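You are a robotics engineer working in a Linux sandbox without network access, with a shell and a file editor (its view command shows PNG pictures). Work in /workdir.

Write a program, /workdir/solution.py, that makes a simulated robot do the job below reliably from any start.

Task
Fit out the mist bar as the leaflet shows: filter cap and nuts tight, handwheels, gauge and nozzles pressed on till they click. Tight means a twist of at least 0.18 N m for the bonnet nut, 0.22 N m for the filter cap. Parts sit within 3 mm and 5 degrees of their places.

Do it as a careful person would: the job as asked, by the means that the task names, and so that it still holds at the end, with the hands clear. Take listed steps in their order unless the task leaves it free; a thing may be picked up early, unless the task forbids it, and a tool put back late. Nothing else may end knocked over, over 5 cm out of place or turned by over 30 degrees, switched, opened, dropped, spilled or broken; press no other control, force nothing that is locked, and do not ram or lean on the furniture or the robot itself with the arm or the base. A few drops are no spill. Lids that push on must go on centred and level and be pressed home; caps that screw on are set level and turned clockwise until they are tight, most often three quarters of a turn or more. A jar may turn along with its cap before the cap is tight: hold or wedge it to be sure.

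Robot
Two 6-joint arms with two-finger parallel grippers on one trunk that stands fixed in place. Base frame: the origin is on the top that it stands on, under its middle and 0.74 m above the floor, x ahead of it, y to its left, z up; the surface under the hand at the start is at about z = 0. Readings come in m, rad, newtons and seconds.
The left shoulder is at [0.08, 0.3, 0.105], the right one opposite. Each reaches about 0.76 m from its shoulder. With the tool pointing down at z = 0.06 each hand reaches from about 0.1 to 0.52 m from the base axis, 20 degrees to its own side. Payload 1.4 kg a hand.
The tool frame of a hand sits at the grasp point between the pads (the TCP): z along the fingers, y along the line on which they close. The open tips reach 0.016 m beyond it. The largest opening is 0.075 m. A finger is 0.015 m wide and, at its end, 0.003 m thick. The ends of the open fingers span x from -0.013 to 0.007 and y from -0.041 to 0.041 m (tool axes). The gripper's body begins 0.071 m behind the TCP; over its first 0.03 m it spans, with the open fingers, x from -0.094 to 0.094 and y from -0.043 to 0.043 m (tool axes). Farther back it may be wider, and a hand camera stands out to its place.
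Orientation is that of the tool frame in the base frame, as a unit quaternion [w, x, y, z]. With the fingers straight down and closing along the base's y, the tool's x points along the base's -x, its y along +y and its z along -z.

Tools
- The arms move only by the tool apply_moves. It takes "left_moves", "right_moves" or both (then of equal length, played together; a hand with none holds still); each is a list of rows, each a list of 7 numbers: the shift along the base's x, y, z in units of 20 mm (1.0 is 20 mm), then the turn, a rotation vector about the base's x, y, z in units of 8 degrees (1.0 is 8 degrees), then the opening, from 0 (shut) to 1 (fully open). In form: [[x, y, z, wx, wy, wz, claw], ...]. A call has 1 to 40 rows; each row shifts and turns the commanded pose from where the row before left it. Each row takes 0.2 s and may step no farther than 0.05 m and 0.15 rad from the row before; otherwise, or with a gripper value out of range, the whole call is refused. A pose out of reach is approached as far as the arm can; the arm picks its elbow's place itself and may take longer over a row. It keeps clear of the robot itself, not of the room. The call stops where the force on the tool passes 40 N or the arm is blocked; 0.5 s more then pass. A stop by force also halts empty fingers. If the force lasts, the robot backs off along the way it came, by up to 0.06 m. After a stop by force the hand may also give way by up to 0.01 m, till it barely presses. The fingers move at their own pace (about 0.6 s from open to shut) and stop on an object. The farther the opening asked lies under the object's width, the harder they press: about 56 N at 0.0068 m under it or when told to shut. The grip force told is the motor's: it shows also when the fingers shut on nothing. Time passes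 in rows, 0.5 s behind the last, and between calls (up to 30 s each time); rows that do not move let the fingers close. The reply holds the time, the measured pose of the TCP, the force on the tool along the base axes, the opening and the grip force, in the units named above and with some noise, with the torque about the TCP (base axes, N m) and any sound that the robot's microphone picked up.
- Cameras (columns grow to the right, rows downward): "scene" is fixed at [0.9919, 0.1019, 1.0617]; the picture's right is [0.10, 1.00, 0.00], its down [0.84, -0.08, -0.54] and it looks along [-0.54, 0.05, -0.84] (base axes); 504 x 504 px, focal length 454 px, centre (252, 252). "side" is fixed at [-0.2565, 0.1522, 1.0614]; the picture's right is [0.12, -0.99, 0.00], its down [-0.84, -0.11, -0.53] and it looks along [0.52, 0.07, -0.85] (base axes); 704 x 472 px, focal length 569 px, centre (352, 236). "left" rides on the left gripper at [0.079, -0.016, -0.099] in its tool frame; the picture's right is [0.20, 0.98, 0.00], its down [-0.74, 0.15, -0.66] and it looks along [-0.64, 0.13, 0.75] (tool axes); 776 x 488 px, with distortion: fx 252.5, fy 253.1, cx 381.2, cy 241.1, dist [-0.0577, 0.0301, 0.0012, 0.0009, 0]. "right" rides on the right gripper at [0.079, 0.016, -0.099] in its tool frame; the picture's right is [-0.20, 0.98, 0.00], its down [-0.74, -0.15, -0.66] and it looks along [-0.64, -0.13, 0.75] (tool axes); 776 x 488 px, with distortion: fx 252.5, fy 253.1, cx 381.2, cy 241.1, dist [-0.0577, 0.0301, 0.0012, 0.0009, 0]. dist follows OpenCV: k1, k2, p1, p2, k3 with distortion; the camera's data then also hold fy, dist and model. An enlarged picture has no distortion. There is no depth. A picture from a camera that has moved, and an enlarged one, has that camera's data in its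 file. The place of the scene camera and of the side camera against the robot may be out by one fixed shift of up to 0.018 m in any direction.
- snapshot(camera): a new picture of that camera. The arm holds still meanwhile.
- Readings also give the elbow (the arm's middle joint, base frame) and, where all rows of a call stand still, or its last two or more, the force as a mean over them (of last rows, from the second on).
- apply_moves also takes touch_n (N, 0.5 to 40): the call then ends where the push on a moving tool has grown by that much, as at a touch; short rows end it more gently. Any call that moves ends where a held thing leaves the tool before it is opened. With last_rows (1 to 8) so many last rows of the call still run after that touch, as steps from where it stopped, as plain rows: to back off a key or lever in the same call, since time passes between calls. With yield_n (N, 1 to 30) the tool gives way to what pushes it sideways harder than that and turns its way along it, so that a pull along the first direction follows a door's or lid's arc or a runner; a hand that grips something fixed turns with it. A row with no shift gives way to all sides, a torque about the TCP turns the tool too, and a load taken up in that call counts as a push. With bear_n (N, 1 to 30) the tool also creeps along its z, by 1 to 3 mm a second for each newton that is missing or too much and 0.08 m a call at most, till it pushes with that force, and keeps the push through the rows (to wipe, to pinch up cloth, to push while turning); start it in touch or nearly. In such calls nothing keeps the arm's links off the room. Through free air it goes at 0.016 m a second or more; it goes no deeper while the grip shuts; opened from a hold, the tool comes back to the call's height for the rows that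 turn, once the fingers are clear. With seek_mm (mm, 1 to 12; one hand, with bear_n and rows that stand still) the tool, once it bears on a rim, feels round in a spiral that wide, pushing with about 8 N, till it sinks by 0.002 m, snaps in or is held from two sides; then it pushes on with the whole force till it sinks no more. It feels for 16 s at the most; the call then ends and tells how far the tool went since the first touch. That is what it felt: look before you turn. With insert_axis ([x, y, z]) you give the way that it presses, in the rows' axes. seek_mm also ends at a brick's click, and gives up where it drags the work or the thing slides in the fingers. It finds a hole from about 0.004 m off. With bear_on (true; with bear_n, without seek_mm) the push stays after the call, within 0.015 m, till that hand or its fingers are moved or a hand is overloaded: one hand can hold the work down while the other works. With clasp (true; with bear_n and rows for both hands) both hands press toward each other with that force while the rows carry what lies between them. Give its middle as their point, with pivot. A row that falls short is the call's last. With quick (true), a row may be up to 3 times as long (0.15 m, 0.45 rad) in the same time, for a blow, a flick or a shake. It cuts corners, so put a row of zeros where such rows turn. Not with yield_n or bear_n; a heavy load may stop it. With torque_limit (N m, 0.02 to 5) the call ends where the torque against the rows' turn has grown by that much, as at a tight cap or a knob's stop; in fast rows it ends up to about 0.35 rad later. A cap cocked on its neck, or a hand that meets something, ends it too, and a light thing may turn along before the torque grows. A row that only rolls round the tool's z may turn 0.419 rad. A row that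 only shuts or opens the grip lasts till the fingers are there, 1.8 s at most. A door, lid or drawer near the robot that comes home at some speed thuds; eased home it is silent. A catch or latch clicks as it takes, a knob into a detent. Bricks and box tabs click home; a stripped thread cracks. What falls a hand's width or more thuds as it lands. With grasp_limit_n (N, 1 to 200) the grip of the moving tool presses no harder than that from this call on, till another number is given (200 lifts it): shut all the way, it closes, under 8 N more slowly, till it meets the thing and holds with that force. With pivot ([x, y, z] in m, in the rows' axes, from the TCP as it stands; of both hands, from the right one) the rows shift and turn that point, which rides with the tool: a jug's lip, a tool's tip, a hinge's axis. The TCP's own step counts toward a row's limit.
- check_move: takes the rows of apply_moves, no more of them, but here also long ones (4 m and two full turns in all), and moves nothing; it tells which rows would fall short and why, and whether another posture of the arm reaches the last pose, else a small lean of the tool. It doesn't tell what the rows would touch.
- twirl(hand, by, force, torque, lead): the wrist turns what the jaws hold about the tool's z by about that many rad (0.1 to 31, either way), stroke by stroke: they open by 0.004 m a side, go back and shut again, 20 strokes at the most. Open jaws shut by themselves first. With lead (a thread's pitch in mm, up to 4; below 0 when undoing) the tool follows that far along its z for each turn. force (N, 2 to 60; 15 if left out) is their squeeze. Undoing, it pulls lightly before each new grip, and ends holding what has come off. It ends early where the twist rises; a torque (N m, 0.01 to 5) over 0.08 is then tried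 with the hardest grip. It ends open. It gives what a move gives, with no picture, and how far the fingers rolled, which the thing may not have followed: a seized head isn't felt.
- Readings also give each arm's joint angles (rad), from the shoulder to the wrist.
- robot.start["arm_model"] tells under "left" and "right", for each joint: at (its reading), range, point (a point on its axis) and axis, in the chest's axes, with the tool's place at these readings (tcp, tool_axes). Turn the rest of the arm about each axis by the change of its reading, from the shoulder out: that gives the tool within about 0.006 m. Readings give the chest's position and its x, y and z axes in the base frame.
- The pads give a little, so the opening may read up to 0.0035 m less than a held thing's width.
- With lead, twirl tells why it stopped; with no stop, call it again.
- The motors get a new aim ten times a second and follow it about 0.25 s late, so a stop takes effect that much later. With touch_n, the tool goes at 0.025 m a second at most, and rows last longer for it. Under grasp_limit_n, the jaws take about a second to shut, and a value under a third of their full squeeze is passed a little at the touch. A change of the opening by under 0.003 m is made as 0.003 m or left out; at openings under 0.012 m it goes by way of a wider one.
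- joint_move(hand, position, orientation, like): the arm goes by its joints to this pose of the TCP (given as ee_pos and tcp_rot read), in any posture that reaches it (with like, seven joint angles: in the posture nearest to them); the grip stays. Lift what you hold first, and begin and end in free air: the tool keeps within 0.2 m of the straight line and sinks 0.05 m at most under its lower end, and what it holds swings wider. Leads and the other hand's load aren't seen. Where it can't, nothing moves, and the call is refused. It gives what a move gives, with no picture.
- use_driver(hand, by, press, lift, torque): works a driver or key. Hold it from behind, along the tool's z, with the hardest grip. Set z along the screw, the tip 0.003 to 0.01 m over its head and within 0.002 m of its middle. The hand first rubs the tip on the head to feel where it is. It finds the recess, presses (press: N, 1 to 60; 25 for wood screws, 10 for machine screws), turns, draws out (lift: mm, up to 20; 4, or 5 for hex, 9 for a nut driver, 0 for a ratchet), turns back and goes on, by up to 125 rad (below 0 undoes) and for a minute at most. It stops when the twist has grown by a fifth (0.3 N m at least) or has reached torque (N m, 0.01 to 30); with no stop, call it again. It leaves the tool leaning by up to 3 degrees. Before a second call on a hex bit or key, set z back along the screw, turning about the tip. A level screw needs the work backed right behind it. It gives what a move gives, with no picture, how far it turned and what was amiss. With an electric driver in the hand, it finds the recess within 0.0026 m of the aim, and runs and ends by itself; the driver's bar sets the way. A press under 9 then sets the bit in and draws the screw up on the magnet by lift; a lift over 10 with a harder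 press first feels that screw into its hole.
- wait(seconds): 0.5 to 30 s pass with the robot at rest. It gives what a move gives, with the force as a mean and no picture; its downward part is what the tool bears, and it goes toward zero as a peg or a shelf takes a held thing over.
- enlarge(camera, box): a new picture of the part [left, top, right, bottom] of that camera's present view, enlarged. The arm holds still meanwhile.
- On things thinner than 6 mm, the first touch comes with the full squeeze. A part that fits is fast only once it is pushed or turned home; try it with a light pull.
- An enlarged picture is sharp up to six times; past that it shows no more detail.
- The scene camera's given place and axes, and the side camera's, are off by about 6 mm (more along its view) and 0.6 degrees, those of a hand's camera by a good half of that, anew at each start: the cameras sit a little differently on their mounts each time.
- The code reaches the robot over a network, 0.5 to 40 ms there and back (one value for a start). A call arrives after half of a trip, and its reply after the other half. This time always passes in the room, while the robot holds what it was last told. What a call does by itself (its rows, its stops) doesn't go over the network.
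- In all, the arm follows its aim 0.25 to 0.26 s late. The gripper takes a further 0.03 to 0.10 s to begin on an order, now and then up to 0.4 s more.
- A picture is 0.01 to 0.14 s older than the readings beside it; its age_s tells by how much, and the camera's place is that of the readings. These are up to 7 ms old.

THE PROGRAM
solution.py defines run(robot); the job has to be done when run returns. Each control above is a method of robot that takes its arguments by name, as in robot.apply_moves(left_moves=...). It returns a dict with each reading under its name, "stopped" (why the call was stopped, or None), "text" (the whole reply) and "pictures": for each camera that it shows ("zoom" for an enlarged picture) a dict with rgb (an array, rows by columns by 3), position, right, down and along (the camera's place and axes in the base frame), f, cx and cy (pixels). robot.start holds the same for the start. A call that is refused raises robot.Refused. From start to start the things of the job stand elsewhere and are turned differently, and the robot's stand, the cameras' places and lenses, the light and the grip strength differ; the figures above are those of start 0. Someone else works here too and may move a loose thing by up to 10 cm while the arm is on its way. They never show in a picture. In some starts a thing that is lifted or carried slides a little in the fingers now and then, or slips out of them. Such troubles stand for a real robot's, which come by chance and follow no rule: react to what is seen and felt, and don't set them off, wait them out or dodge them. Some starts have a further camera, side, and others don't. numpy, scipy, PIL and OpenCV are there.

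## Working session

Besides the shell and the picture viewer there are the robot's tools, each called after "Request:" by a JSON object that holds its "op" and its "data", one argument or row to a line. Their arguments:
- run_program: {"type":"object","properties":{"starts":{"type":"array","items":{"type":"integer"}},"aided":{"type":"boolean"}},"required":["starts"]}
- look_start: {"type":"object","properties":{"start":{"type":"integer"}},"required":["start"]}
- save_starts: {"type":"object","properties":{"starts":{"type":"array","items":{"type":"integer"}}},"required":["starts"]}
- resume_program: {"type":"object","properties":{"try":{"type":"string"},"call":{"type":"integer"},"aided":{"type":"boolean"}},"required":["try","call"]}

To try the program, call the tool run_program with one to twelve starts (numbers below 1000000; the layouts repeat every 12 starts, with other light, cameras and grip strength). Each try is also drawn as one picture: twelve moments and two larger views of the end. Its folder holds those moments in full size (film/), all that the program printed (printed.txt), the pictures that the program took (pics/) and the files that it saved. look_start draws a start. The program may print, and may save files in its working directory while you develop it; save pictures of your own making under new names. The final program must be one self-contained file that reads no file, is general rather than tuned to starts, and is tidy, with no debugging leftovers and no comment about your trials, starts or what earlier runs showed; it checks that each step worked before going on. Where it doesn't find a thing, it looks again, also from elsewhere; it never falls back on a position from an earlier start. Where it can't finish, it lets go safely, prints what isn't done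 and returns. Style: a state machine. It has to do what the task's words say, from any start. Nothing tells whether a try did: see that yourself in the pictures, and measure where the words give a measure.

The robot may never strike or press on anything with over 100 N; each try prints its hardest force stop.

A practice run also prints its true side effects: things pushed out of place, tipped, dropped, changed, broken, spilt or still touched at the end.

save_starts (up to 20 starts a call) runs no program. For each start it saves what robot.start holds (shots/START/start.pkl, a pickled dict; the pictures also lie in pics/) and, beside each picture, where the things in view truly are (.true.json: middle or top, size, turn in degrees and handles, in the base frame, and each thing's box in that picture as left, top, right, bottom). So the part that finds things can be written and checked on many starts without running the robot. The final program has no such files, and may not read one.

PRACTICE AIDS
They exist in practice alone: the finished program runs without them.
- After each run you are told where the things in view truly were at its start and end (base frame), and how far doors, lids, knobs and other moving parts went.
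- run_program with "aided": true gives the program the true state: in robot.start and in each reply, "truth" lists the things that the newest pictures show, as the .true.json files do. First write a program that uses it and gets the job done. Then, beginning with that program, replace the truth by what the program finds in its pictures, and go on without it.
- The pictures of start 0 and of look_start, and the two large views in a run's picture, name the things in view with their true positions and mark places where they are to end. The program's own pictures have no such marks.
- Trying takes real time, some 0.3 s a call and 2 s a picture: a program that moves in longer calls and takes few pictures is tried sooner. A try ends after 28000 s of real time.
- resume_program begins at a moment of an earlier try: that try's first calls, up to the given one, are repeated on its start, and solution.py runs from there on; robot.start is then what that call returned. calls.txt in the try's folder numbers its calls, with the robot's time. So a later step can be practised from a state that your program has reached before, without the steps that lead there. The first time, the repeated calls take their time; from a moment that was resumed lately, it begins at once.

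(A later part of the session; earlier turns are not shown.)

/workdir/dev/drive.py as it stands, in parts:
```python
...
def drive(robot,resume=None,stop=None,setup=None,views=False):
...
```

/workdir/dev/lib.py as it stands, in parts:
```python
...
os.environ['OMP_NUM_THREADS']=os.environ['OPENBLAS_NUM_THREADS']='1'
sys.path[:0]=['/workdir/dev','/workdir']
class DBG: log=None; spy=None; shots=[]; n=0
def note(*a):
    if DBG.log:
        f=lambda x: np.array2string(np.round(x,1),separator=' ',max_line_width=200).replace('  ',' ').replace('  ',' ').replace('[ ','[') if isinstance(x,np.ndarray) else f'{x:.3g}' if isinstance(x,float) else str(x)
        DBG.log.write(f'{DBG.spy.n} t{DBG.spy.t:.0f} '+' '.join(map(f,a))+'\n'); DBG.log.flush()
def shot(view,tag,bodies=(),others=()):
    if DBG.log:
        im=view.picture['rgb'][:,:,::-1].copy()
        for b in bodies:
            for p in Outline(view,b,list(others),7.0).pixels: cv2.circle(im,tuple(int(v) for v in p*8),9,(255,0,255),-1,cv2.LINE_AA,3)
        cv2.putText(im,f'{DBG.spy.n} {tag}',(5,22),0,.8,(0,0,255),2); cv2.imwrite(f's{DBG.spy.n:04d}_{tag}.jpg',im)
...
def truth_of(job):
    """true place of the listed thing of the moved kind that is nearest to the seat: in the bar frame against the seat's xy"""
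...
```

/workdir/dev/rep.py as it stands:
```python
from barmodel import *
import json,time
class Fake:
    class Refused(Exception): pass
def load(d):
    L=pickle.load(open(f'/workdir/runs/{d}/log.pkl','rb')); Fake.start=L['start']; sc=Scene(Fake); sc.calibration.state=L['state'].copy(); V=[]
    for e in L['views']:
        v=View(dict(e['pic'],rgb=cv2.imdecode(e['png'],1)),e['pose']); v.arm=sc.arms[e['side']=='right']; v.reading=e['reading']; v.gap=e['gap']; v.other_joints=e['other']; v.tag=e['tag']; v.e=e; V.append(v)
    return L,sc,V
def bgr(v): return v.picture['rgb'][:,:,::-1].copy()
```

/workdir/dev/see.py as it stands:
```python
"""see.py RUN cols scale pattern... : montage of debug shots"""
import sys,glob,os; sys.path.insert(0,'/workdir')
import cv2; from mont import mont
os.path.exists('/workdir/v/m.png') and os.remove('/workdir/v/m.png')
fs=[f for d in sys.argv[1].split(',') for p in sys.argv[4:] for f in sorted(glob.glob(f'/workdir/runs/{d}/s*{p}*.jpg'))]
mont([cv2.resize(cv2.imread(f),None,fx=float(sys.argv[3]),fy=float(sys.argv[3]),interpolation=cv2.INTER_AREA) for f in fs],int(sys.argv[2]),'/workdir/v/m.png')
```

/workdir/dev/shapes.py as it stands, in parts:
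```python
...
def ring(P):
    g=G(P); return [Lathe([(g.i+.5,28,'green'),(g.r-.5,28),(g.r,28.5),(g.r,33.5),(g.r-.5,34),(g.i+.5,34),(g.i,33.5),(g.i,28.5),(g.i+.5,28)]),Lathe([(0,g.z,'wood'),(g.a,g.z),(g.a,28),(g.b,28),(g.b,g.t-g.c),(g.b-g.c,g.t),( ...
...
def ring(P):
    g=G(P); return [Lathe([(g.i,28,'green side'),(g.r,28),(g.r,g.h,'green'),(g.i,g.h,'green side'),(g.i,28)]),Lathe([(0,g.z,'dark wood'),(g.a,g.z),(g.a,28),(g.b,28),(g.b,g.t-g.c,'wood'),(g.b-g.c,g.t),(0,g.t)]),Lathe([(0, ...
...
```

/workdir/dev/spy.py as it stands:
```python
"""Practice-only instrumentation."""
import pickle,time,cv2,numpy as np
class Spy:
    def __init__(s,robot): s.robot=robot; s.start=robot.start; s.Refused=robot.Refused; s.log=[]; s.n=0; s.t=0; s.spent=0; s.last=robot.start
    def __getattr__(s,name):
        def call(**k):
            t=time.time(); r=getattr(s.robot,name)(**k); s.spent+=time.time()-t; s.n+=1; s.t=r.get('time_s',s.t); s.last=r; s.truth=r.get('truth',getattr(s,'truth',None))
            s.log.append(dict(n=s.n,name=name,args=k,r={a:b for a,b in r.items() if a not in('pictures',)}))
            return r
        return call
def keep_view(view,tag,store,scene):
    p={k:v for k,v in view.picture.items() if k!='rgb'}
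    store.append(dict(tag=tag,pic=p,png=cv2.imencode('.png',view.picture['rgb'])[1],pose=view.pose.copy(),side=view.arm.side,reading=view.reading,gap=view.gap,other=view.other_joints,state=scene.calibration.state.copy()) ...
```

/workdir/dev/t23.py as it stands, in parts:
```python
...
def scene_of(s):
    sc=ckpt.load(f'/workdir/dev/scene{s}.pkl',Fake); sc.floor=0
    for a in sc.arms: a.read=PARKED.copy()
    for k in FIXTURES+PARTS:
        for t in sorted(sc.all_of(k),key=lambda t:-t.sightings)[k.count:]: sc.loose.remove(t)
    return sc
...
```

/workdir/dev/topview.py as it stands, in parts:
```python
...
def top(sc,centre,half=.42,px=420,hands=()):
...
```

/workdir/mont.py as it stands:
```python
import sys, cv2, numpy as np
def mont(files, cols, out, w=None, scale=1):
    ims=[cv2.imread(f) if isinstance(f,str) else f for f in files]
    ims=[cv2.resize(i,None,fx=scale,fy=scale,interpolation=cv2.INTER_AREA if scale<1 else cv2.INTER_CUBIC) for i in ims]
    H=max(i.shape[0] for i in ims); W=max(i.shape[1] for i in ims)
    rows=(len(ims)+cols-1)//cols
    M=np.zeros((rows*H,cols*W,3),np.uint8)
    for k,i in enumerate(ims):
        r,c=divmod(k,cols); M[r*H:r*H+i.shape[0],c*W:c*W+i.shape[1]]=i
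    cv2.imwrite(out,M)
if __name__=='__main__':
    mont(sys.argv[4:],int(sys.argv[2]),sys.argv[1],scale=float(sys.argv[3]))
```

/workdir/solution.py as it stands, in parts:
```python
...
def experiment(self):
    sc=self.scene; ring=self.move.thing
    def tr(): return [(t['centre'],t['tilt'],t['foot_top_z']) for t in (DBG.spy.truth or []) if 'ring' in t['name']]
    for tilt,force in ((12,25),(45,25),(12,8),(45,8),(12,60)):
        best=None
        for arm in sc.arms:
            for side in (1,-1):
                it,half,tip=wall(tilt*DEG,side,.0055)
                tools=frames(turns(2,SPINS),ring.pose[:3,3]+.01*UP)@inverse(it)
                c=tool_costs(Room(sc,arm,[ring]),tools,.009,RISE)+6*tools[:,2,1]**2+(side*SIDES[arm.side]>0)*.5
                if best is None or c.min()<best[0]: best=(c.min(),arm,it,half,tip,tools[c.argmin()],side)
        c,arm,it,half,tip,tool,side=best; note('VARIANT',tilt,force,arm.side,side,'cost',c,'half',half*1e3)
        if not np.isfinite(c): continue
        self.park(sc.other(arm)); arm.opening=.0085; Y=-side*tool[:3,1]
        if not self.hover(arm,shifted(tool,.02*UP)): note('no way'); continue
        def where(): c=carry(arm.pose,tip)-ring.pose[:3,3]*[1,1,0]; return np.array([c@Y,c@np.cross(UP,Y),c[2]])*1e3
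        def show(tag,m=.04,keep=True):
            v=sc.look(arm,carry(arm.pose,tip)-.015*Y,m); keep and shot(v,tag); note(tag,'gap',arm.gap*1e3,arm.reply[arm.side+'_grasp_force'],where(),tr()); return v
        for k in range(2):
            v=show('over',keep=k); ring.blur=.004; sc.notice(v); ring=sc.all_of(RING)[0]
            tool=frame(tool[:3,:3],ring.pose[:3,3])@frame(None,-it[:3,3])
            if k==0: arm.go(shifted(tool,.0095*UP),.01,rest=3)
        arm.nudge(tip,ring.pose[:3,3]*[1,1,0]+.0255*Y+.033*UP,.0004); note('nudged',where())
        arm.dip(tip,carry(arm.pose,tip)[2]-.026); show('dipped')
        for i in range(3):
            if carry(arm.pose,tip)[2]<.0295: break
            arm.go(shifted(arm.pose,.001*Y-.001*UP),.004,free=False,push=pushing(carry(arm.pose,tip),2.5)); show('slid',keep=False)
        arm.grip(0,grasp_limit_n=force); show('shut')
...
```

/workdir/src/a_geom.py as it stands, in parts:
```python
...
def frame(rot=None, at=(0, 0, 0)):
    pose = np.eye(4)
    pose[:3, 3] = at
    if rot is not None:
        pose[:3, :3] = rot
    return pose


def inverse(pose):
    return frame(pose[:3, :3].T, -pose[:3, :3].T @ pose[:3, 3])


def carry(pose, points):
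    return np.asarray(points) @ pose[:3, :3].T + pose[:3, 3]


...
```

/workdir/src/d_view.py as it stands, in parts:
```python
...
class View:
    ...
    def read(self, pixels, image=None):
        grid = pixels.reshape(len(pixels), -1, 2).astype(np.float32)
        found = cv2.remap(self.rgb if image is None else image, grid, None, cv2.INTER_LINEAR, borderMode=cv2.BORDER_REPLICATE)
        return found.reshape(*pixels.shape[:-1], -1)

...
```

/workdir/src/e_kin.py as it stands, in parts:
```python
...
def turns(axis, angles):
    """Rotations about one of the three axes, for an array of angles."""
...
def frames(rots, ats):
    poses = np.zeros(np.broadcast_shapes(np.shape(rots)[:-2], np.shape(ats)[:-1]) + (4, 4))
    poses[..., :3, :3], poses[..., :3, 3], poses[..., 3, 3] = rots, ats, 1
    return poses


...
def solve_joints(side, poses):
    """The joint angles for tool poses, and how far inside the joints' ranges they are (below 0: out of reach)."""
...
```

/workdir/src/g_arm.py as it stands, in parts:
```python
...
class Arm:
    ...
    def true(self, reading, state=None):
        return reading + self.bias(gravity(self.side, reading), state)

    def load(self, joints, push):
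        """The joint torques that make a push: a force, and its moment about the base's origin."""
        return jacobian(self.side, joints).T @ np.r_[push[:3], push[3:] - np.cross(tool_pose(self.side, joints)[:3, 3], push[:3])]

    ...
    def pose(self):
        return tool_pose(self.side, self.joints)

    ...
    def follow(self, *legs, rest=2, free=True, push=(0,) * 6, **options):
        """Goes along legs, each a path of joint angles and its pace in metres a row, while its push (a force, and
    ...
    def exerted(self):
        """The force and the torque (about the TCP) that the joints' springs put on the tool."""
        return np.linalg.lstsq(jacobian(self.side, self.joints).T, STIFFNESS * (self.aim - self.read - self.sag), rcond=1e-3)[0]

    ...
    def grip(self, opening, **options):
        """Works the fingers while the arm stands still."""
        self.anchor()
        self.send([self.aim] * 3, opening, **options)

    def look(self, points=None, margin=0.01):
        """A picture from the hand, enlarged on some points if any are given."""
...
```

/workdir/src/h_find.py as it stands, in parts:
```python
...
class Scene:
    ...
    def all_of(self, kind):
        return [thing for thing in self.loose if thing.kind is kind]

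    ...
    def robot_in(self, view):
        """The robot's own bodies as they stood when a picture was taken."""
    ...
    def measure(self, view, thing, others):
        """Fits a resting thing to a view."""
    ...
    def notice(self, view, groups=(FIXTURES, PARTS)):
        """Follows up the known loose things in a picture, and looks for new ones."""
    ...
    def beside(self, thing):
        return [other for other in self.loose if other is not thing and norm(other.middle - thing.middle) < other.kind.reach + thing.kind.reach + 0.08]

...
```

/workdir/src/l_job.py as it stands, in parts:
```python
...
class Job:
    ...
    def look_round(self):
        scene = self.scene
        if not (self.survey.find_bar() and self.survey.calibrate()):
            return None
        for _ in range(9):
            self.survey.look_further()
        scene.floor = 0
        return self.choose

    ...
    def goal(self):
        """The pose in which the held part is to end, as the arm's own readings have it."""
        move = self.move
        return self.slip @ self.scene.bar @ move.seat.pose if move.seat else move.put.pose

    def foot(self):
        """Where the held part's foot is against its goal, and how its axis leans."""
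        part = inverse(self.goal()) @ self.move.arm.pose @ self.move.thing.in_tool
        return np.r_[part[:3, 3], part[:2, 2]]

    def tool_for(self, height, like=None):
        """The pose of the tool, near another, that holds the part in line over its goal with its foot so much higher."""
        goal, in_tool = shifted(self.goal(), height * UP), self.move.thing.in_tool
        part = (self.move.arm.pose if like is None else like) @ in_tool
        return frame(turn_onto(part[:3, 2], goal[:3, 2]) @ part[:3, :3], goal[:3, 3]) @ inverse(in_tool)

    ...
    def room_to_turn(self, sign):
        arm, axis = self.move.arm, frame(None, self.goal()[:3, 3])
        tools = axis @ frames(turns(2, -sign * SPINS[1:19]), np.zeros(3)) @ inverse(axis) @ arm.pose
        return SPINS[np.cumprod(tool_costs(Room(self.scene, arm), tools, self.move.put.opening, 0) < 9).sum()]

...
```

```bash
cd /workdir && cut -c1-160 runs/029_start6/log.txt; python3 dev/see.py 029_start6 4 0.45 ''
```

```text
95 t0 > experiment
95 t0 VARIANT 12 25 left 1 cost inf half 7.61
95 t0 VARIANT 45 25 right 1 cost 0.167 half 5.42
98 t240 over gap 8.6 0 [25. -0.9 57.4] [([0.459, 0.061, 0.031], 0, [0.028, 0.034])]
100 t245 over gap 8.6 0.1 [23.3 2.8 19. ] [([0.469, 0.065, 0.031], 17, [0.017, 0.044])]
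105 t252 nudged [26.7 0.5 19.1]
107 t254 dipped gap 8.6 0.1 [26. 0.6 23.4] [([0.469, 0.065, 0.031], 17, [0.017, 0.044])]
109 t256 shut gap 0.8 0 [26. 0.6 23.4] [([0.469, 0.065, 0.031], 17, [0.017, 0.044])]
111 t258 up gap 0.8 0.1 [26.7 -0. 25.1] [([0.469, 0.065, 0.031], 17, [0.017, 0.044])]
113 t261 VARIANT 12 8 left 1 cost inf half 7.61
113 t261 VARIANT 45 8 left 1 cost inf half 5.42
113 t261 VARIANT 12 60 left 1 cost inf half 7.61
113 t261 real 27 robot 26 cpu 2
```

```bash
cd /workdir && python3 - <<'E'
s=open('solution.py').read()
s=s.replace("((12,25),(45,25),(12,8),(45,8),(12,60))","((45,25),(45,8),(25,25),(45,60))")
s=s.replace("ring.blur=.004; sc.notice(v); ring=sc.all_of(RING)[0]","ring.pose[2,3]=.028; b=ring.pose[:3,3].copy(); ok=[sc.measure(v,ring,sc.robot_in(v)+sc.beside(ring)) for _ in range(3)]; note('measured',ok,(ring.pose[:3,3]-b)*1e3)")
open('solution.py','w').write(s)
E
```

```text
(no output)
```

Request:
{"op": "resume_program", "data": {
  "try": "018_start6",
  "call": 95,
  "aided": true
}}

```text
start 6: the program ran to its end; ended at 264 s after 24 calls; force stops 0; side effects: mb seal is still touched; picture: runs/030_start6/film.png
truly, at the start (base frame, m): valve cartridge middle [0.599, -0.626, 0.029], turned -43.0 degrees; valve cartridge middle [0.284, -0.382, 0.029], turned -150.0 degrees; valve cartridge middle [0.33, -0.638, 0.029], turned 156.0 degrees; valve cartridge middle [0.484, -0.582, 0.029], turned -95.0 degrees; filter screen middle [0.513, -0.147, 0.031], turned -178.0 degrees; sealing ring middle [0.459, 0.061, 0.031], turned -103.0 degrees; bonnet nut middle [0.256, -0.275, 0.008], turned 88.0 degrees; red handwheel middle [0.143, -0.08, 0.008], turned -80.0 degrees; blue mist nozzle middle [0.139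, -0.43, 0.009], turned -106.0 degrees; bonnet nut middle [0.204, -0.087, 0.008], turned -101.0 degrees; red handwheel middle [0.261, -0.189, 0.008], turned 118.0 degrees; orange mist nozzle middle [0.577, -0.509, 0.009], turned 42.0 degrees; bonnet nut middle [0.257, -0.462, 0.008], turned 171.0 degrees; red handwheel middle [0.184, -0.204, 0.008], turned -121.0 degrees; orange mist nozzle middle [0.463, -0.364, 0.009], turned -81.0 degrees; bonnet nut middle [0.214, -0.549, 0.008], turned -21.0 degrees
truly, at the end (base frame, m): valve cartridge middle [0.599, -0.626, 0.029], turned -43.0 degrees; valve cartridge middle [0.284, -0.382, 0.029], turned -150.0 degrees; valve cartridge middle [0.33, -0.638, 0.029], turned 156.0 degrees; valve cartridge middle [0.484, -0.582, 0.029], turned -95.0 degrees; filter screen middle [0.35, -0.055, 0.071], turned 173.0 degrees; sealing ring middle [0.453, 0.054, 0.053], turned -98.0 degrees; bonnet nut middle [0.256, -0.275, 0.008], turned 88.0 degrees; red handwheel middle [0.143, -0.08, 0.008], turned -80.0 degrees; blue mist nozzle middle [0.139, -0.43, 0.009], turned -106.0 degrees; bonnet nut middle [0.204, -0.087, 0.008], turned -101.0 degrees; red handwheel middle [0.261, -0.189, 0.008], turned 118.0 degrees; orange mist nozzle middle [0.577, -0.509, 0.009], turned 42.0 degrees; bonnet nut middle [0.257, -0.462, 0.008], turned 171.0 degrees; red handwheel middle [0.184, -0.204, 0.008], turned -121.0 degrees; orange mist nozzle middle [0.463, -0.364, 0.009], turned -81.0 degrees; bonnet nut middle [0.214, -0.549, 0.008], turned -21.0 degrees
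```

```bash
cd /workdir && cut -c1-160 runs/030_start6/log.txt; python3 dev/see.py 030_start6 4 0.45 ''
```

```text
95 t0 > experiment
95 t0 VARIANT 45 25 right 1 cost 0.167 half 5.42
98 t240 over gap 8.6 0 [23.9 0.3 57.3] [([0.459, 0.061, 0.031], 0, [0.028, 0.034])]
98 t240 measured [np.False_, np.False_, np.False_] [0. 0. 0.]
100 t242 over gap 8.6 0.1 [23.6 -1.3 38.9] [([0.459, 0.061, 0.031], 0, [0.028, 0.034])]
100 t242 measured [True, True, True] [-2.7 2.2 -0.5]
105 t249 nudged [24.2 0.3 38.4]
107 t251 dipped gap 8.6 0 [25.7 0.2 29.8] [([0.459, 0.061, 0.031], 0, [0.028, 0.034])]
109 t253 slid gap 8.6 0.1 [26.8 -1. 26.8] [([0.46, 0.059, 0.031], 4, [0.026, 0.037])]
111 t255 shut gap 3.9 23.9 [26.6 -0.8 26.9] [([0.458, 0.059, 0.031], 4, [0.026, 0.036])]
113 t257 up gap 3.9 24.3 [27.3 -1.7 29.4] [([0.457, 0.057, 0.034], 3, [0.029, 0.038])]
115 t259 up gap 3.9 24 [28.2 -2.6 31.4] [([0.456, 0.056, 0.035], 3, [0.031, 0.04])]
117 t261 up gap 3.9 24.6 [29.5 -3.8 33.1] [([0.454, 0.055, 0.037], 2, [0.033, 0.041])]
119 t264 up gap 3.9 24.1 [30.6 -4.9 49.4] [([0.453, 0.054, 0.053], 1, [0.049, 0.057])]
119 t264 real 33 robot 32 cpu 1
```

```bash
cd /workdir && cp solution.py dev/exp_ring.py
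sed -n '/^353 /,/^364 /p' runs/018_start6/log.txt | cut -c1-200 | head -12
cat > solution.py <<'E'
import sys; sys.path.insert(0,'/workdir/dev')
from drive import *
def experiment(self):
    move=self.move; arm=move.arm; axis=frame(None,self.goal()[:3,3]); level=self.foot()[2]
    def path(angle):
        a=np.linspace(0,-angle,2+int(abs(angle)/(2*DEG)))
        return solve_joints(arm.side,axis@frames(turns(2,a),np.zeros(3))@inverse(axis)@self.tool_for(level))[0]
    def spin(): p=inverse(axis)@arm.pose; return math.atan2(p[1,1],p[0,1])
    def rep(tag):
        sc=self.scene; v=sc.look(arm,carry(self.goal(),(0,0,.01)),.035); shot(v,tag.split()[0])
        note(tag,'spin',spin()/DEG,'foot',self.foot()[:3]*1e3,'ex',round(arm.exerted()[5],2),'read',arm.wrench[3:]*100,'gap',arm.gap*1e3,arm.heard,truth_of(self))
    def back(force):
        arm.follow(free=False); arm.grip(move.put.opening); arm.follow((path(-self.room_to_turn(-1)),FAST)); arm.grip(0,grasp_limit_n=force)
    rep('start')
    for i in range(6):
        a=self.room_to_turn(1); ok=arm.follow((path(a),.03),free=False,torque_limit=.25); rep('stroke %.0f %s'%(a/DEG,ok))
        if not ok: break
        back(15)
    for force,limit in ((15,.25),(15,.5),(30,.5),(30,.8),(60,1.2),(60,2)):
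        back(force); ok=arm.follow((path(40*DEG),.01),free=False,torque_limit=limit); rep('try %s %s %s'%(force,limit,ok))
Job.experiment=experiment
def run(robot): drive(robot,resume='/workdir/runs/018_start6/c0353_screw.pkl',setup=lambda job:'experiment')
E
```

```text
353 t774 regrip 31.6 10.1 [-11. -3.2 -3.3 116.8 28.4]
353 t774 > screw
354 t777 cut short: stopped in row 7 (right hand): the held thing left the tool; the commanded pose is now the measured one []
354 t777 turn 750 [-25.9 5.1 -9.9 166.1 -34.1] exerted [-3. -1.4 -1.7] 0.02 read 0  TRUE [-3. -2.] z[59. 75.] yaw -168.0 tilt 0
356 t780 turn 780 [-22. 17.5 -16.9 132.7 -106.8] exerted [0.7 0.2 0.3] -0.01 read 0  TRUE [-3. -2.] z[59. 75.] yaw -168.0 tilt 0
357 t783 turn 810 [-12. 28.3 -24. 57.2 -158. ] exerted [-4.2 -2.4 -1.4] -0.01 read 0  TRUE [-3. -2.] z[59. 75.] yaw -168.0 tilt 0
358 t785 turn 840 [4.3 33.5 -31.3 -38.8 -167.6] exerted [-3.9 -1.3 -0.9] -0.07 read 0.02  TRUE [-3. -2.] z[59. 75.] yaw -168.0 tilt 0
359 t788 turn 870 [23.6 27.8 -39.1 -142.6 -117.3] exerted [-6.8 -2.3 -1.4] -0.04 read -0.02  TRUE [-3. -2.] z[59. 75.] yaw -168.0 tilt 0
360 t790 turn 900 [36.8 18.2 -45.8 -203.8 -43.8] exerted [-5.2 -1.6 -0.5] -0.07 read 0.15  TRUE [-3. -2.] z[59. 75.] yaw -168.0 tilt 0
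363 t796 > inspect
364 t796 seat 0.5 95 [1.5 1.5 1.1]
```

Request:
{"op": "resume_program", "data": {
  "try": "018_start6",
  "call": 353,
  "aided": true
}}

```text
start 6: the program ran to its end; ended at 863 s after 40 calls; force stops 0; side effects: mb nut4 is still touched; picture: runs/031_start6/film.png
truly, at the start (base frame, m): valve cartridge middle [0.599, -0.626, 0.029], turned -43.0 degrees; valve cartridge middle [0.284, -0.382, 0.029], turned -150.0 degrees; valve cartridge middle [0.33, -0.638, 0.029], turned 156.0 degrees; valve cartridge middle [0.484, -0.582, 0.029], turned -95.0 degrees; filter screen middle [0.513, -0.147, 0.031], turned -178.0 degrees; sealing ring middle [0.459, 0.061, 0.031], turned -103.0 degrees; bonnet nut middle [0.256, -0.275, 0.008], turned 88.0 degrees; red handwheel middle [0.143, -0.08, 0.008], turned -80.0 degrees; blue mist nozzle middle [0.139, -0.43, 0.009], turned -106.0 degrees; bonnet nut middle [0.204, -0.087, 0.008], turned -101.0 degrees; red handwheel middle [0.261, -0.189, 0.008], turned 118.0 degrees; orange mist nozzle middle [0.577, -0.509, 0.009], turned 42.0 degrees; bonnet nut middle [0.257, -0.462, 0.008], turned 171.0 degrees; red handwheel middle [0.184, -0.204, 0.008], turned -121.0 degrees; orange mist nozzle middle [0.463, -0.364, 0.009], turned -81.0 degrees; bonnet nut middle [0.214, -0.549, 0.008], turned -21.0 degrees
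truly, at the end (base frame, m): valve cartridge middle [0.349, -0.33, 0.07], turned 9.0 degrees; valve cartridge middle [0.35, -0.19, 0.07], turned -28.0 degrees; valve cartridge middle [0.349, -0.4, 0.07], turned 6.0 degrees; valve cartridge middle [0.35, -0.261, 0.07], turned -55.0 degrees; filter screen middle [0.35, -0.055, 0.071], turned 173.0 degrees; sealing ring middle [0.459, 0.059, 0.031], turned -102.0 degrees; bonnet nut middle [0.256, -0.275, 0.008], turned 88.0 degrees; red handwheel middle [0.143, -0.08, 0.008], turned -80.0 degrees; blue mist nozzle middle [0.139, -0.43, 0.009], turned -106.0 degrees; bonnet nut middle [0.204, -0.087, 0.008], turned -101.0 degrees; red handwheel middle [0.261, -0.189, 0.008], turned 118.0 degrees; orange mist nozzle middle [0.577, -0.509, 0.009], turned 42.0 degrees; bonnet nut middle [0.257, -0.462, 0.008], turned 171.0 degrees; red handwheel middle [0.184, -0.204, 0.008], turned -121.0 degrees; orange mist nozzle middle [0.463, -0.364, 0.009], turned -81.0 degrees; bonnet nut middle [0.35, -0.19, 0.066], turned -40.0 degrees
```

```bash
cd /workdir && cut -c1-230 runs/031_start6/log.txt
```

```text
353 t0 > experiment
354 t0 start spin -165 foot [-11.1 -3.1 -3.3] ex -0 read [0. -6. -3.] gap 31.6  TRUE [-3. -2.] z[59. 75.] yaw -152.0 tilt 0
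355 t777 cut short: stopped in row 6 (right hand): the held thing left the tool; the commanded pose is now the measured one []
356 t777 stroke 180 False spin 177 foot [-21.3 1.8 -4.7] ex 0.08 read [4. -1. -4.] gap 2.3  TRUE [-3. -2.] z[59. 75.] yaw -160.0 tilt 0
363 t795 try 15 0.25 True spin -173 foot [0.2 1. -2.8] ex -0.01 read [-12. 13. 3.] gap 35.1  TRUE [-3. -2.] z[59. 75.] yaw 160.0 tilt 0
369 t810 try 15 0.5 True spin -173 foot [-0.2 0.8 -2.1] ex 0.18 read [-9. 3. 4.] gap 35.5  TRUE [-3. -2.] z[59. 75.] yaw 120.0 tilt 0
375 t823 try 30 0.5 True spin -173 foot [-0.5 0.7 -1.4] ex 0.26 read [1. 2. 2.] gap 35.1  TRUE [-3. -2.] z[58. 74.] yaw 80.0 tilt 0
381 t837 try 30 0.8 True spin -173 foot [-0.1 0.8 -1.2] ex 0.14 read [-2. 6. 5.] gap 34.7  TRUE [-3. -2.] z[58. 74.] yaw 41.0 tilt 0
387 t850 try 60 1.2 True spin -173 foot [-0.6 0.9 -0.8] ex 0.36 read [-3. -4. 3.] gap 34.3  TRUE [-3. -2.] z[58. 74.] yaw 0.0 tilt 0
393 t863 try 60 2 True spin -173 foot [0.9 1.1 -1.1] ex 0.05 read [-9. 24. 2.] gap 34.7  TRUE [-3. -2.] z[58. 74.] yaw -40.0 tilt 0
393 t863 real 91 robot 90 cpu 2
```

```bash
cd /workdir && python3 - <<'E'
s=open('solution.py').read()
s=s.replace("    rep('start')\n","    arm.grip(move.put.opening); arm.go(self.tool_for(level)); back(15)\n").replace("range(6):","range(9):").replace("        back(15)\n    for","        level-=.001; back(15)\n    for")
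open('solution.py','w').write(s)
E
```

```text
(no output)
```

Request:
{"op": "resume_program", "data": {
  "try": "018_start6",
  "call": 353,
  "aided": true
}}

```text
start 6: the program ran to its end; ended at 935 s after 60 calls; force stops 0; side effects: mb nut4 is still touched; picture: runs/032_start6/film.png
truly, at the start (base frame, m): valve cartridge middle [0.599, -0.626, 0.029], turned -43.0 degrees; valve cartridge middle [0.284, -0.382, 0.029], turned -150.0 degrees; valve cartridge middle [0.33, -0.638, 0.029], turned 156.0 degrees; valve cartridge middle [0.484, -0.582, 0.029], turned -95.0 degrees; filter screen middle [0.513, -0.147, 0.031], turned -178.0 degrees; sealing ring middle [0.459, 0.061, 0.031], turned -103.0 degrees; bonnet nut middle [0.256, -0.275, 0.008], turned 88.0 degrees; red handwheel middle [0.143, -0.08, 0.008], turned -80.0 degrees; blue mist nozzle middle [0.139, -0.43, 0.009], turned -106.0 degrees; bonnet nut middle [0.204, -0.087, 0.008], turned -101.0 degrees; red handwheel middle [0.261, -0.189, 0.008], turned 118.0 degrees; orange mist nozzle middle [0.577, -0.509, 0.009], turned 42.0 degrees; bonnet nut middle [0.257, -0.462, 0.008], turned 171.0 degrees; red handwheel middle [0.184, -0.204, 0.008], turned -121.0 degrees; orange mist nozzle middle [0.463, -0.364, 0.009], turned -81.0 degrees; bonnet nut middle [0.214, -0.549, 0.008], turned -21.0 degrees
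truly, at the end (base frame, m): valve cartridge middle [0.349, -0.33, 0.07], turned 9.0 degrees; valve cartridge middle [0.35, -0.19, 0.07], turned -31.0 degrees; valve cartridge middle [0.349, -0.4, 0.07], turned 6.0 degrees; valve cartridge middle [0.35, -0.261, 0.07], turned -55.0 degrees; sealing ring middle [0.459, 0.059, 0.031], turned -102.0 degrees; bonnet nut middle [0.256, -0.275, 0.008], turned 88.0 degrees; red handwheel middle [0.143, -0.08, 0.008], turned -80.0 degrees; blue mist nozzle middle [0.139, -0.43, 0.009], turned -106.0 degrees; bonnet nut middle [0.204, -0.087, 0.008], turned -101.0 degrees; red handwheel middle [0.261, -0.189, 0.008], turned 118.0 degrees; orange mist nozzle middle [0.577, -0.509, 0.009], turned 42.0 degrees; bonnet nut middle [0.257, -0.462, 0.008], turned 171.0 degrees; red handwheel middle [0.184, -0.204, 0.008], turned -121.0 degrees; orange mist nozzle middle [0.463, -0.364, 0.009], turned -81.0 degrees; bonnet nut middle [0.35, -0.19, 0.065], turned 178.0 degrees; red handwheel middle [0.202, 0.04, 0.008], turned 84.0 degrees
```

```bash
cd /workdir && cut -c1-230 runs/032_start6/log.txt
```

```text
353 t0 > experiment
361 t793 stroke 180 True spin 46.1 foot [0.4 2. -4.2] ex -0.06 read [-1. 4. 6.] gap 35.5  TRUE [-3. -2.] z[58. 74.] yaw 29.0 tilt 0
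368 t819 stroke 180 True spin 46.6 foot [0.8 2.6 -5.4] ex -0.1 read [0. 0. -1.] gap 35.5  TRUE [-3. -2.] z[57. 73.] yaw -148.0 tilt 0
374 t840 cut short: stopped in row 18 (right hand): the held thing left the tool; the commanded pose is now the measured one []
375 t840 stroke 180 False spin 134 foot [-16.4 18. -5.8] ex 0.03 read [0. -3. -2.] gap 0  TRUE [-3. -2.] z[57. 73.] yaw -167.0 tilt 0
382 t861 try 15 0.25 True spin -176 foot [0.4 1.1 -3.8] ex 0.11 read [0. 9. 4.] gap 35.1  TRUE [-3. -2.] z[57. 73.] yaw -169.0 tilt 0
388 t876 try 15 0.5 True spin -175 foot [-6.1 0.2 -3.9] ex 0.03 read [-9. 12. 11.] gap 34.7  TRUE [-3. -2.] z[57. 73.] yaw -169.0 tilt 0
394 t890 try 30 0.5 True spin -174 foot [-6.2 0.4 -2.9] ex -0.05 read [-9. -21. 14.] gap 33.5  TRUE [-3. -2.] z[57. 73.] yaw -174.0 tilt 0
400 t906 try 30 0.8 True spin -174 foot [-5.8 0.3 -2.2] ex 0.09 read [-7. -9. 8.] gap 33.5  TRUE [-3. -2.] z[57. 73.] yaw -176.0 tilt 0
405 t921 cut short: stopped in row 26 (right hand): the held thing left the tool; the commanded pose is now the measured one []
406 t921 try 60 1.2 False spin -173 foot [-21.2 1.1 -2.4] ex 0.01 read [2. 0. 3.] gap 0  TRUE [-3. -2.] z[57. 73.] yaw -180.0 tilt 0
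413 t935 try 60 2 True spin -173 foot [-10.4 -0.7 -7.4] ex 0.13 read [-4. -28. 7.] gap 30.8  TRUE [-3. -2.] z[57. 73.] yaw 178.0 tilt 0
413 t935 real 165 robot 164 cpu 2
```

```bash
cd /workdir
cat dev/t23.py; cat dev/topview.py; ls shots/2 shots/2/pics; python3 - <<'E'
import json,glob,numpy as np
for s in range(12):
    T={}
    for f in glob.glob(f'/workdir/shots/{s}/**/*.true.json',recursive=True):
        j=json.load(open(f)); j=j['things'] if isinstance(j,dict) else j
        for t in j:
            if 'centre' in t: T[(t['name'],tuple(t['centre']))]=t
    o=[]
    for (n,c),t in T.items():
        r=[np.hypot(c[0]-.06,c[1]-y) for y in (.3,-.3)]
        if min(r)>.6 or min(r)<.2: o.append(f"{n.split()[-1]} {c[0]:.2f},{c[1]:.2f} r{min(r):.3f}")
    print(s,'; '.join(sorted(o)))
E
```

```text
"""Direct pick->seat feasibility on the saved scenes."""
import os; os.environ['OMP_NUM_THREADS']=os.environ['OPENBLAS_NUM_THREADS']='1'
from rep import *
import ckpt
def scene_of(s):
    sc=ckpt.load(f'/workdir/dev/scene{s}.pkl',Fake); sc.floor=0
    for a in sc.arms: a.read=PARKED.copy()
    for k in FIXTURES+PARTS:
        for t in sorted(sc.all_of(k),key=lambda t:-t.sightings)[k.count:]: sc.loose.remove(t)
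    return sc
if __name__=='__main__':
  t0=time.time(); print({k.name:len(grasps_of(k).cost) for k in PARTS},round(time.time()-t0,1))
  for s in map(int,sys.argv[1:]):
    sc=scene_of(s); t0=time.time(); line=[]
    for step in STEPS:
        for seat in step:
            opts=[]
            for arm in sc.arms:
                S=seat_station(Room(sc,arm),seat)
                for t in sc.all_of(seat.kind):
                    if np.isfinite(S.best).any():
                        P=Station(Room(sc,arm,[t]),t.kind,t.pose,.012,wanted=np.isfinite(S.best)); c=P.best+S.best+P.grasps.cost; g=np.argmin(c); opts.append((c[g],arm.side[0],P.grasps.tilt[g]/DEG,t,P.best[g],S.best[g]))
            if not opts: line.append(seat.kind.name[-6:]+' none'); continue
            c,a,tilt,t,pc,scost=min(opts,key=lambda o:o[0]); line.append(f'{seat.kind.name[-5:]} {a} {tilt:.0f} {pc:.0f}+{scost:.0f}' if np.isfinite(c) else f'{seat.kind.name[-5:]} X{np.round(t.middle[:2],2)}')
            sc.loose.remove(t); sc.fitted.append(Thing(seat.kind,seat.pose))
    print(s,round(time.time()-t0),' | '.join(line))
from rep import *
def top(sc,centre,half=.42,px=420,hands=()):
    im=np.full((px,px,3),235,np.uint8); k=px/2/half
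    P=lambda p:(int(px/2-(p[1]-centre[1])*k),int(px/2-(p[0]-centre[0])*k))
    R=Room(sc,sc.arms[0])
    for o in sorted(R.things+R.foot+R.robot[:5],key=lambda o:o.pose[2,3]+o.extent[2]):
        h=o.half[[0,-2,-1]]
        pts=np.array(list(itertools.product(*zip(-h,h)))) if len(o.half)==3 else np.array([(h[0]*math.cos(a),h[0]*math.sin(a),z) for a in np.arange(12)*math.pi/6 for z in(-h[2],h[2])])
        z=min(o.pose[2,3]+o.extent[2],.12)/.12
        cv2.fillConvexPoly(im,cv2.convexHull(np.array([P(p) for p in carry(o.pose,pts)])),(int(200-160*z),int(200-120*z),int(200-40*z)))
    for t in sc.loose:
        if t.kind in PARTS: cv2.putText(im,t.kind.name.split()[-1][:3],P(t.middle),0,.35,(0,90,0))
    for side in SIDES:
        for r in (.465,.68): cv2.circle(im,P(shoulder(side)),int(r*k),(255,150,150),1)
        cv2.circle(im,P(shoulder(side)),4,(255,0,0),-1)
    for balls in hands:
        for b in balls: cv2.circle(im,P(b),max(1,int(b[3]*k)),(0,0,0),1)
    return im
shots/2:
pics
start.pkl

shots/2/pics:
000_left.json
000_left.png
000_left.true.json
000_right.json
000_right.png
000_right.true.json
000_scene.json
000_scene.png
000_scene.true.json
000_side.json
000_side.png
000_side.true.json
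0 nut 0.14,0.21 r0.119; ring 0.75,0.31 r0.690
1 cartridge 0.05,0.17 r0.127; handwheel 0.14,0.27 r0.089; handwheel 0.15,0.44 r0.164; nut 0.15,0.34 r0.104; nut 0.22,0.20 r0.186
2 cartridge 0.16,0.28 r0.104; handwheel 0.22,0.31 r0.163; nozzle 0.21,0.20 r0.179; nut 0.13,0.23 r0.103; ring 0.80,0.32 r0.739
3 handwheel 0.11,-0.46 r0.164; handwheel 0.24,-0.27 r0.184; nut 0.12,-0.17 r0.145; nut 0.57,-0.68 r0.633
4 cartridge 0.20,-0.34 r0.146; nozzle 0.55,-0.71 r0.634; nut 0.13,-0.42 r0.141; nut 0.14,-0.14 r0.183
5 cartridge 0.78,-0.23 r0.727; cartridge 0.83,-0.26 r0.768; handwheel 0.20,-0.20 r0.176; nozzle 0.65,-0.52 r0.631; nozzle 0.75,-0.28 r0.690
6 cartridge 0.60,-0.63 r0.630; handwheel 0.18,-0.20 r0.157; nozzle 0.14,-0.43 r0.152; nut 0.26,-0.28 r0.198
7 cartridge 0.10,-0.13 r0.177; cartridge 0.15,0.33 r0.098; cartridge 0.19,-0.21 r0.158; nut 0.16,0.17 r0.166; nut 0.17,0.25 r0.115; ring 0.76,0.35 r0.701
8 cartridge 0.44,-0.81 r0.637; nozzle 0.49,-0.74 r0.617; nozzle 0.58,-0.72 r0.670; nut 0.18,-0.36 r0.131
9 cartridge 0.08,0.16 r0.144; ring 0.80,0.23 r0.741
10 cartridge 0.65,-0.18 r0.603; cartridge 0.70,-0.41 r0.650; cartridge 0.75,-0.18 r0.701; handwheel 0.22,-0.20 r0.193
11 cartridge 0.68,-0.38 r0.627; cartridge 0.80,-0.44 r0.755; handwheel 0.18,-0.30 r0.122; handwheel 0.21,-0.21 r0.172; nozzle 0.66,-0.26 r0.601
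```

```bash
cd /workdir && python3 - <<'E'
import cv2,json,numpy as np,sys
sys.path.insert(0,'.')
from mont import mont
ims=[]
for s,c in ((2,(.8,.32)),(9,(.8,.23)),(7,(.76,.35)),(5,(.78,-.28)),(11,(.78,-.42)),(10,(.73,-.25)),(8,(.55,-.72)),(4,(.55,-.71))):
    j=json.load(open(f'shots/{s}/pics/000_scene.json')); im=cv2.imread(f'shots/{s}/pics/000_scene.png')
    d=np.array([*c,.02])-j['position']; u=j['cx']+j['f']*d@j['right']/(d@j['along']); v=j['cy']+j['f']*d@j['down']/(d@j['along'])
    im=cv2.copyMakeBorder(im,200,200,200,200,cv2.BORDER_CONSTANT); u=int(u)+200; v=int(v)+200
    cr=cv2.resize(im[v-100:v+60,u-80:u+80],None,fx=2.2,fy=2.2,interpolation=cv2.INTER_CUBIC); cv2.putText(cr,str(s),(5,22),0,.8,(0,0,255),2); ims.append(cr)
mont(ims,4,'v/m.png')
E
```

```text
(no output)
```

View /workdir/v/m.png

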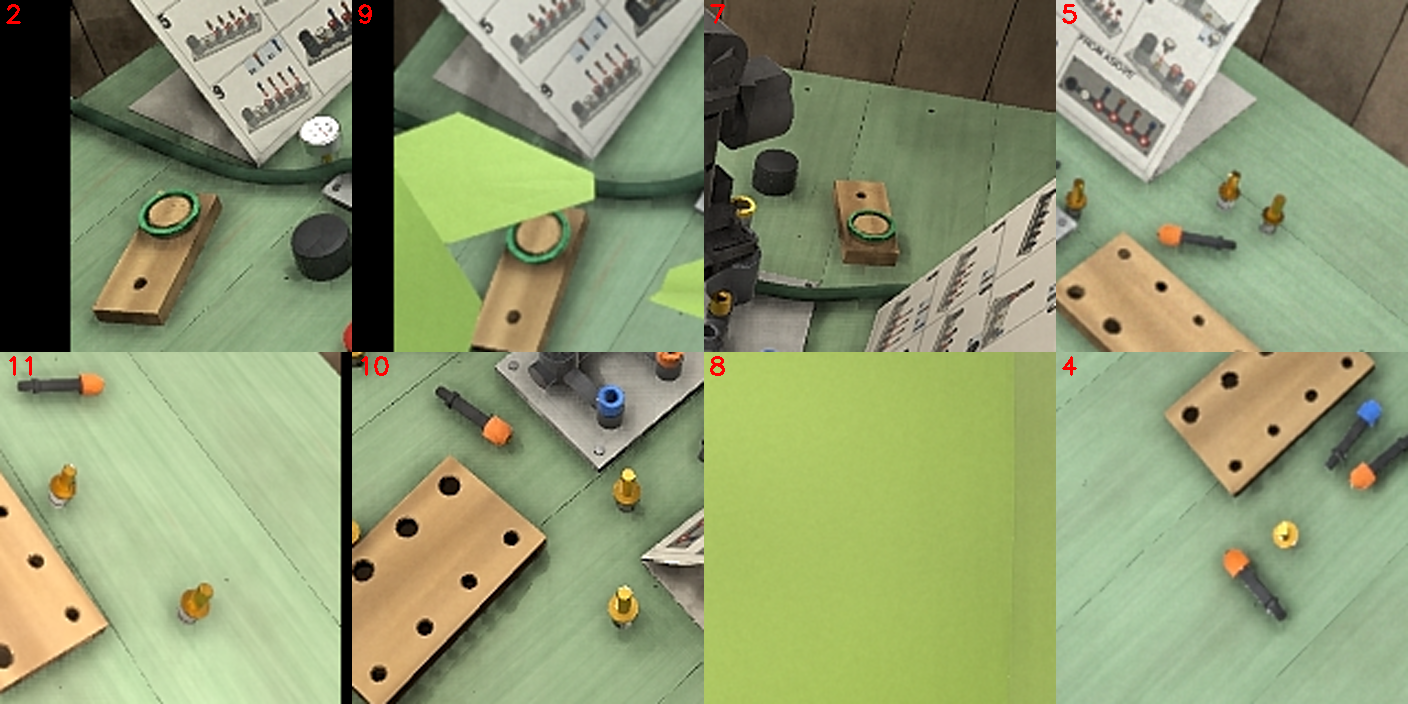

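```bash
cd /workdir/dev && cat t24.py; cat rep.py; ls scene*.pkl; python3 - <<'E'
from t23 import *
from topview import top
from mont import mont
ims=[]
for s,c in ((2,(.6,.3)),(9,(.6,.3)),(0,(.6,.3)),(7,(.6,.3)),(5,(.6,-.35)),(11,(.6,-.35)),(8,(.45,-.6)),(4,(.45,-.6))):
    sc=scene_of(s); im=top(sc,c,.33,350); cv2.putText(im,str(s),(5,22),0,.8,(0,0,255),2); ims.append(im)
mont(ims,4,'/workdir/v/m.png')
print([ (j['range']) for j in pickle.load(open('/workdir/shots/0/start.pkl','rb'))['arm_model']['left']['joints']] if 0 else pickle.load(open('/workdir/shots/0/start.pkl','rb'))['arm_model']['left'].keys())
E
```

```text
from t23 import *
for s in map(int,sys.argv[1:]):
    sc=scene_of(s); t0=time.time(); line=[]; ch=np.random.default_rng(0)
    for step in STEPS:
        for seat in step:
            txt=seat.kind.name[-5:]
            for k in range(3):
                m=plan_move(sc,seat,ch)
                if m is None: txt+=' X'; break
                if m.seat is None or m.cost>6: txt+=f' {m.arm.side[0]}{m.pick.grasps.tilt[m.grasp]/DEG:.0f}:{m.cost:.0f}'
                if m.seat: sc.loose.remove(m.thing); break
                m.thing.pose=m.put.pose
            sc.fitted.append(Thing(seat.kind,seat.pose))
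            if len(txt)>5: line.append(txt)
    print(s,round(time.time()-t0),' | '.join(line))
from barmodel import *
import json,time
class Fake:
    class Refused(Exception): pass
def load(d):
    L=pickle.load(open(f'/workdir/runs/{d}/log.pkl','rb')); Fake.start=L['start']; sc=Scene(Fake); sc.calibration.state=L['state'].copy(); V=[]
    for e in L['views']:
        v=View(dict(e['pic'],rgb=cv2.imdecode(e['png'],1)),e['pose']); v.arm=sc.arms[e['side']=='right']; v.reading=e['reading']; v.gap=e['gap']; v.other_joints=e['other']; v.tag=e['tag']; v.e=e; V.append(v)
    return L,sc,V
def bgr(v): return v.picture['rgb'][:,:,::-1].copy()
scene0.pkl
scene1.pkl
scene11.pkl
scene2.pkl
scene4.pkl
scene5.pkl
scene7.pkl
scene8.pklTraceback (most recent call last):
  File "<stdin>", line 6, in <module>
  File "/workdir/dev/topview.py", line 5, in top
    R=Room(sc,sc.arms[0])
  File "/workdir/src/i_plan.py", line 14, in __init__
    links = link_poses(other.side, other.joints)
                                   ^^^^^^^^^^^^
  File "/workdir/src/g_arm.py", line 90, in joints
    return self.read + self.play + self.bias(gravity(self.side, self.read) - self.load(self.read, self.push))
                                                                                                  ^^^^^^^^^
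AttributeError: 'Arm' object has no attribute 'push'
```

```bash
cd /workdir && cp solution.py dev/exp_nut.py && rm dev/scene*.pkl && cat > solution.py <<'E'
import sys; sys.path.insert(0,'/workdir/dev')
from drive import *
def run(robot): drive(robot,stop=lambda j,n:n=='choose',views=True)
E
cat dev/t19.py
```

```text
from rep import *
def truth_of(s): return json.load(open(f'/workdir/shots/{s%12}/pics/000_scene.true.json'))['things']
def replay(d,crops):
    L,sc,V=load(d); T=truth_of(int(d.split('start')[1])); t0=time.time(); cur=[None]; meas=sc.measure
    def m2(view,thing,others):
        ok=meas(view,thing,others)
        if ok and not hasattr(thing,'born'): thing.born=(view,thing.pose.copy(),cur[0])
        return ok
    sc.measure=m2; hist=[]
    F=[v for v in V if v.tag=='full']; F=F[[v.tag for v in V].index('zoom')-1:]
    for v in F[:10]: sc.see_bar(v); sc.notice(v,(FIXTURES,))
    for i,v in enumerate(F):
        cur[0]=i; sc.see_bar(v); sc.notice(v); hist.append(sum(min(len(sc.all_of(k)),k.count) for k in PARTS+FIXTURES))
    errs=[]; bad=[]
    for t in sc.loose:
        c=[norm(t.middle-x['centre']) for x in T if all(w in x['name'] for w in t.kind.name.split())]
        if c and min(c)<.02: errs.append(min(c)); t.ok=True
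        else: t.ok=False; bad.append(t)
    miss=[(x['name'],x['centre']) for x in T if not any(t.ok and norm(t.middle-x['centre'])<.02 for t in sc.loose)]
    print(d,'t%.0f'%(time.time()-t0),[len(sc.all_of(k)) for k in FIXTURES+PARTS],'err',np.round(np.percentile(errs,[50,100])*1e3,1),'found by view',hist,'missing',miss)
    for t in bad:
        if len(sc.all_of(t.kind))==t.kind.count and t.kind in FIXTURES+(CAP,GAUGE) and '-a' not in sys.argv: continue
        v,pose,i=t.born; im=overlay(v,[Outline(v,Body(t.solids,pose),[],3)]); (u,w),=v.project(carry(pose,t.kind.middle))[0]; r=int(np.clip(1.5*t.kind.reach*v.f/v.project(carry(pose,t.kind.middle))[1][0],40,200))
        im=cv2.resize(cv2.getRectSubPix(im,(2*r,2*r),(float(u),float(w))),(150,150),interpolation=cv2.INTER_AREA); cv2.putText(im,f'{t.kind.name[-6:]} {"L" if t.lying else "U" if t.pose[2,2]>0 else "D"} v{i} s{t.sightings}',(2,12),0,.42,(0,0,255)); crops.append(im)
    return sc
if __name__=='__main__':
    crops=[]
    for d in sys.argv[1:]:
        if d[0]!='-': replay(d,crops)
    if crops: mont(crops[:60],10,'/workdir/v/m.png')
```

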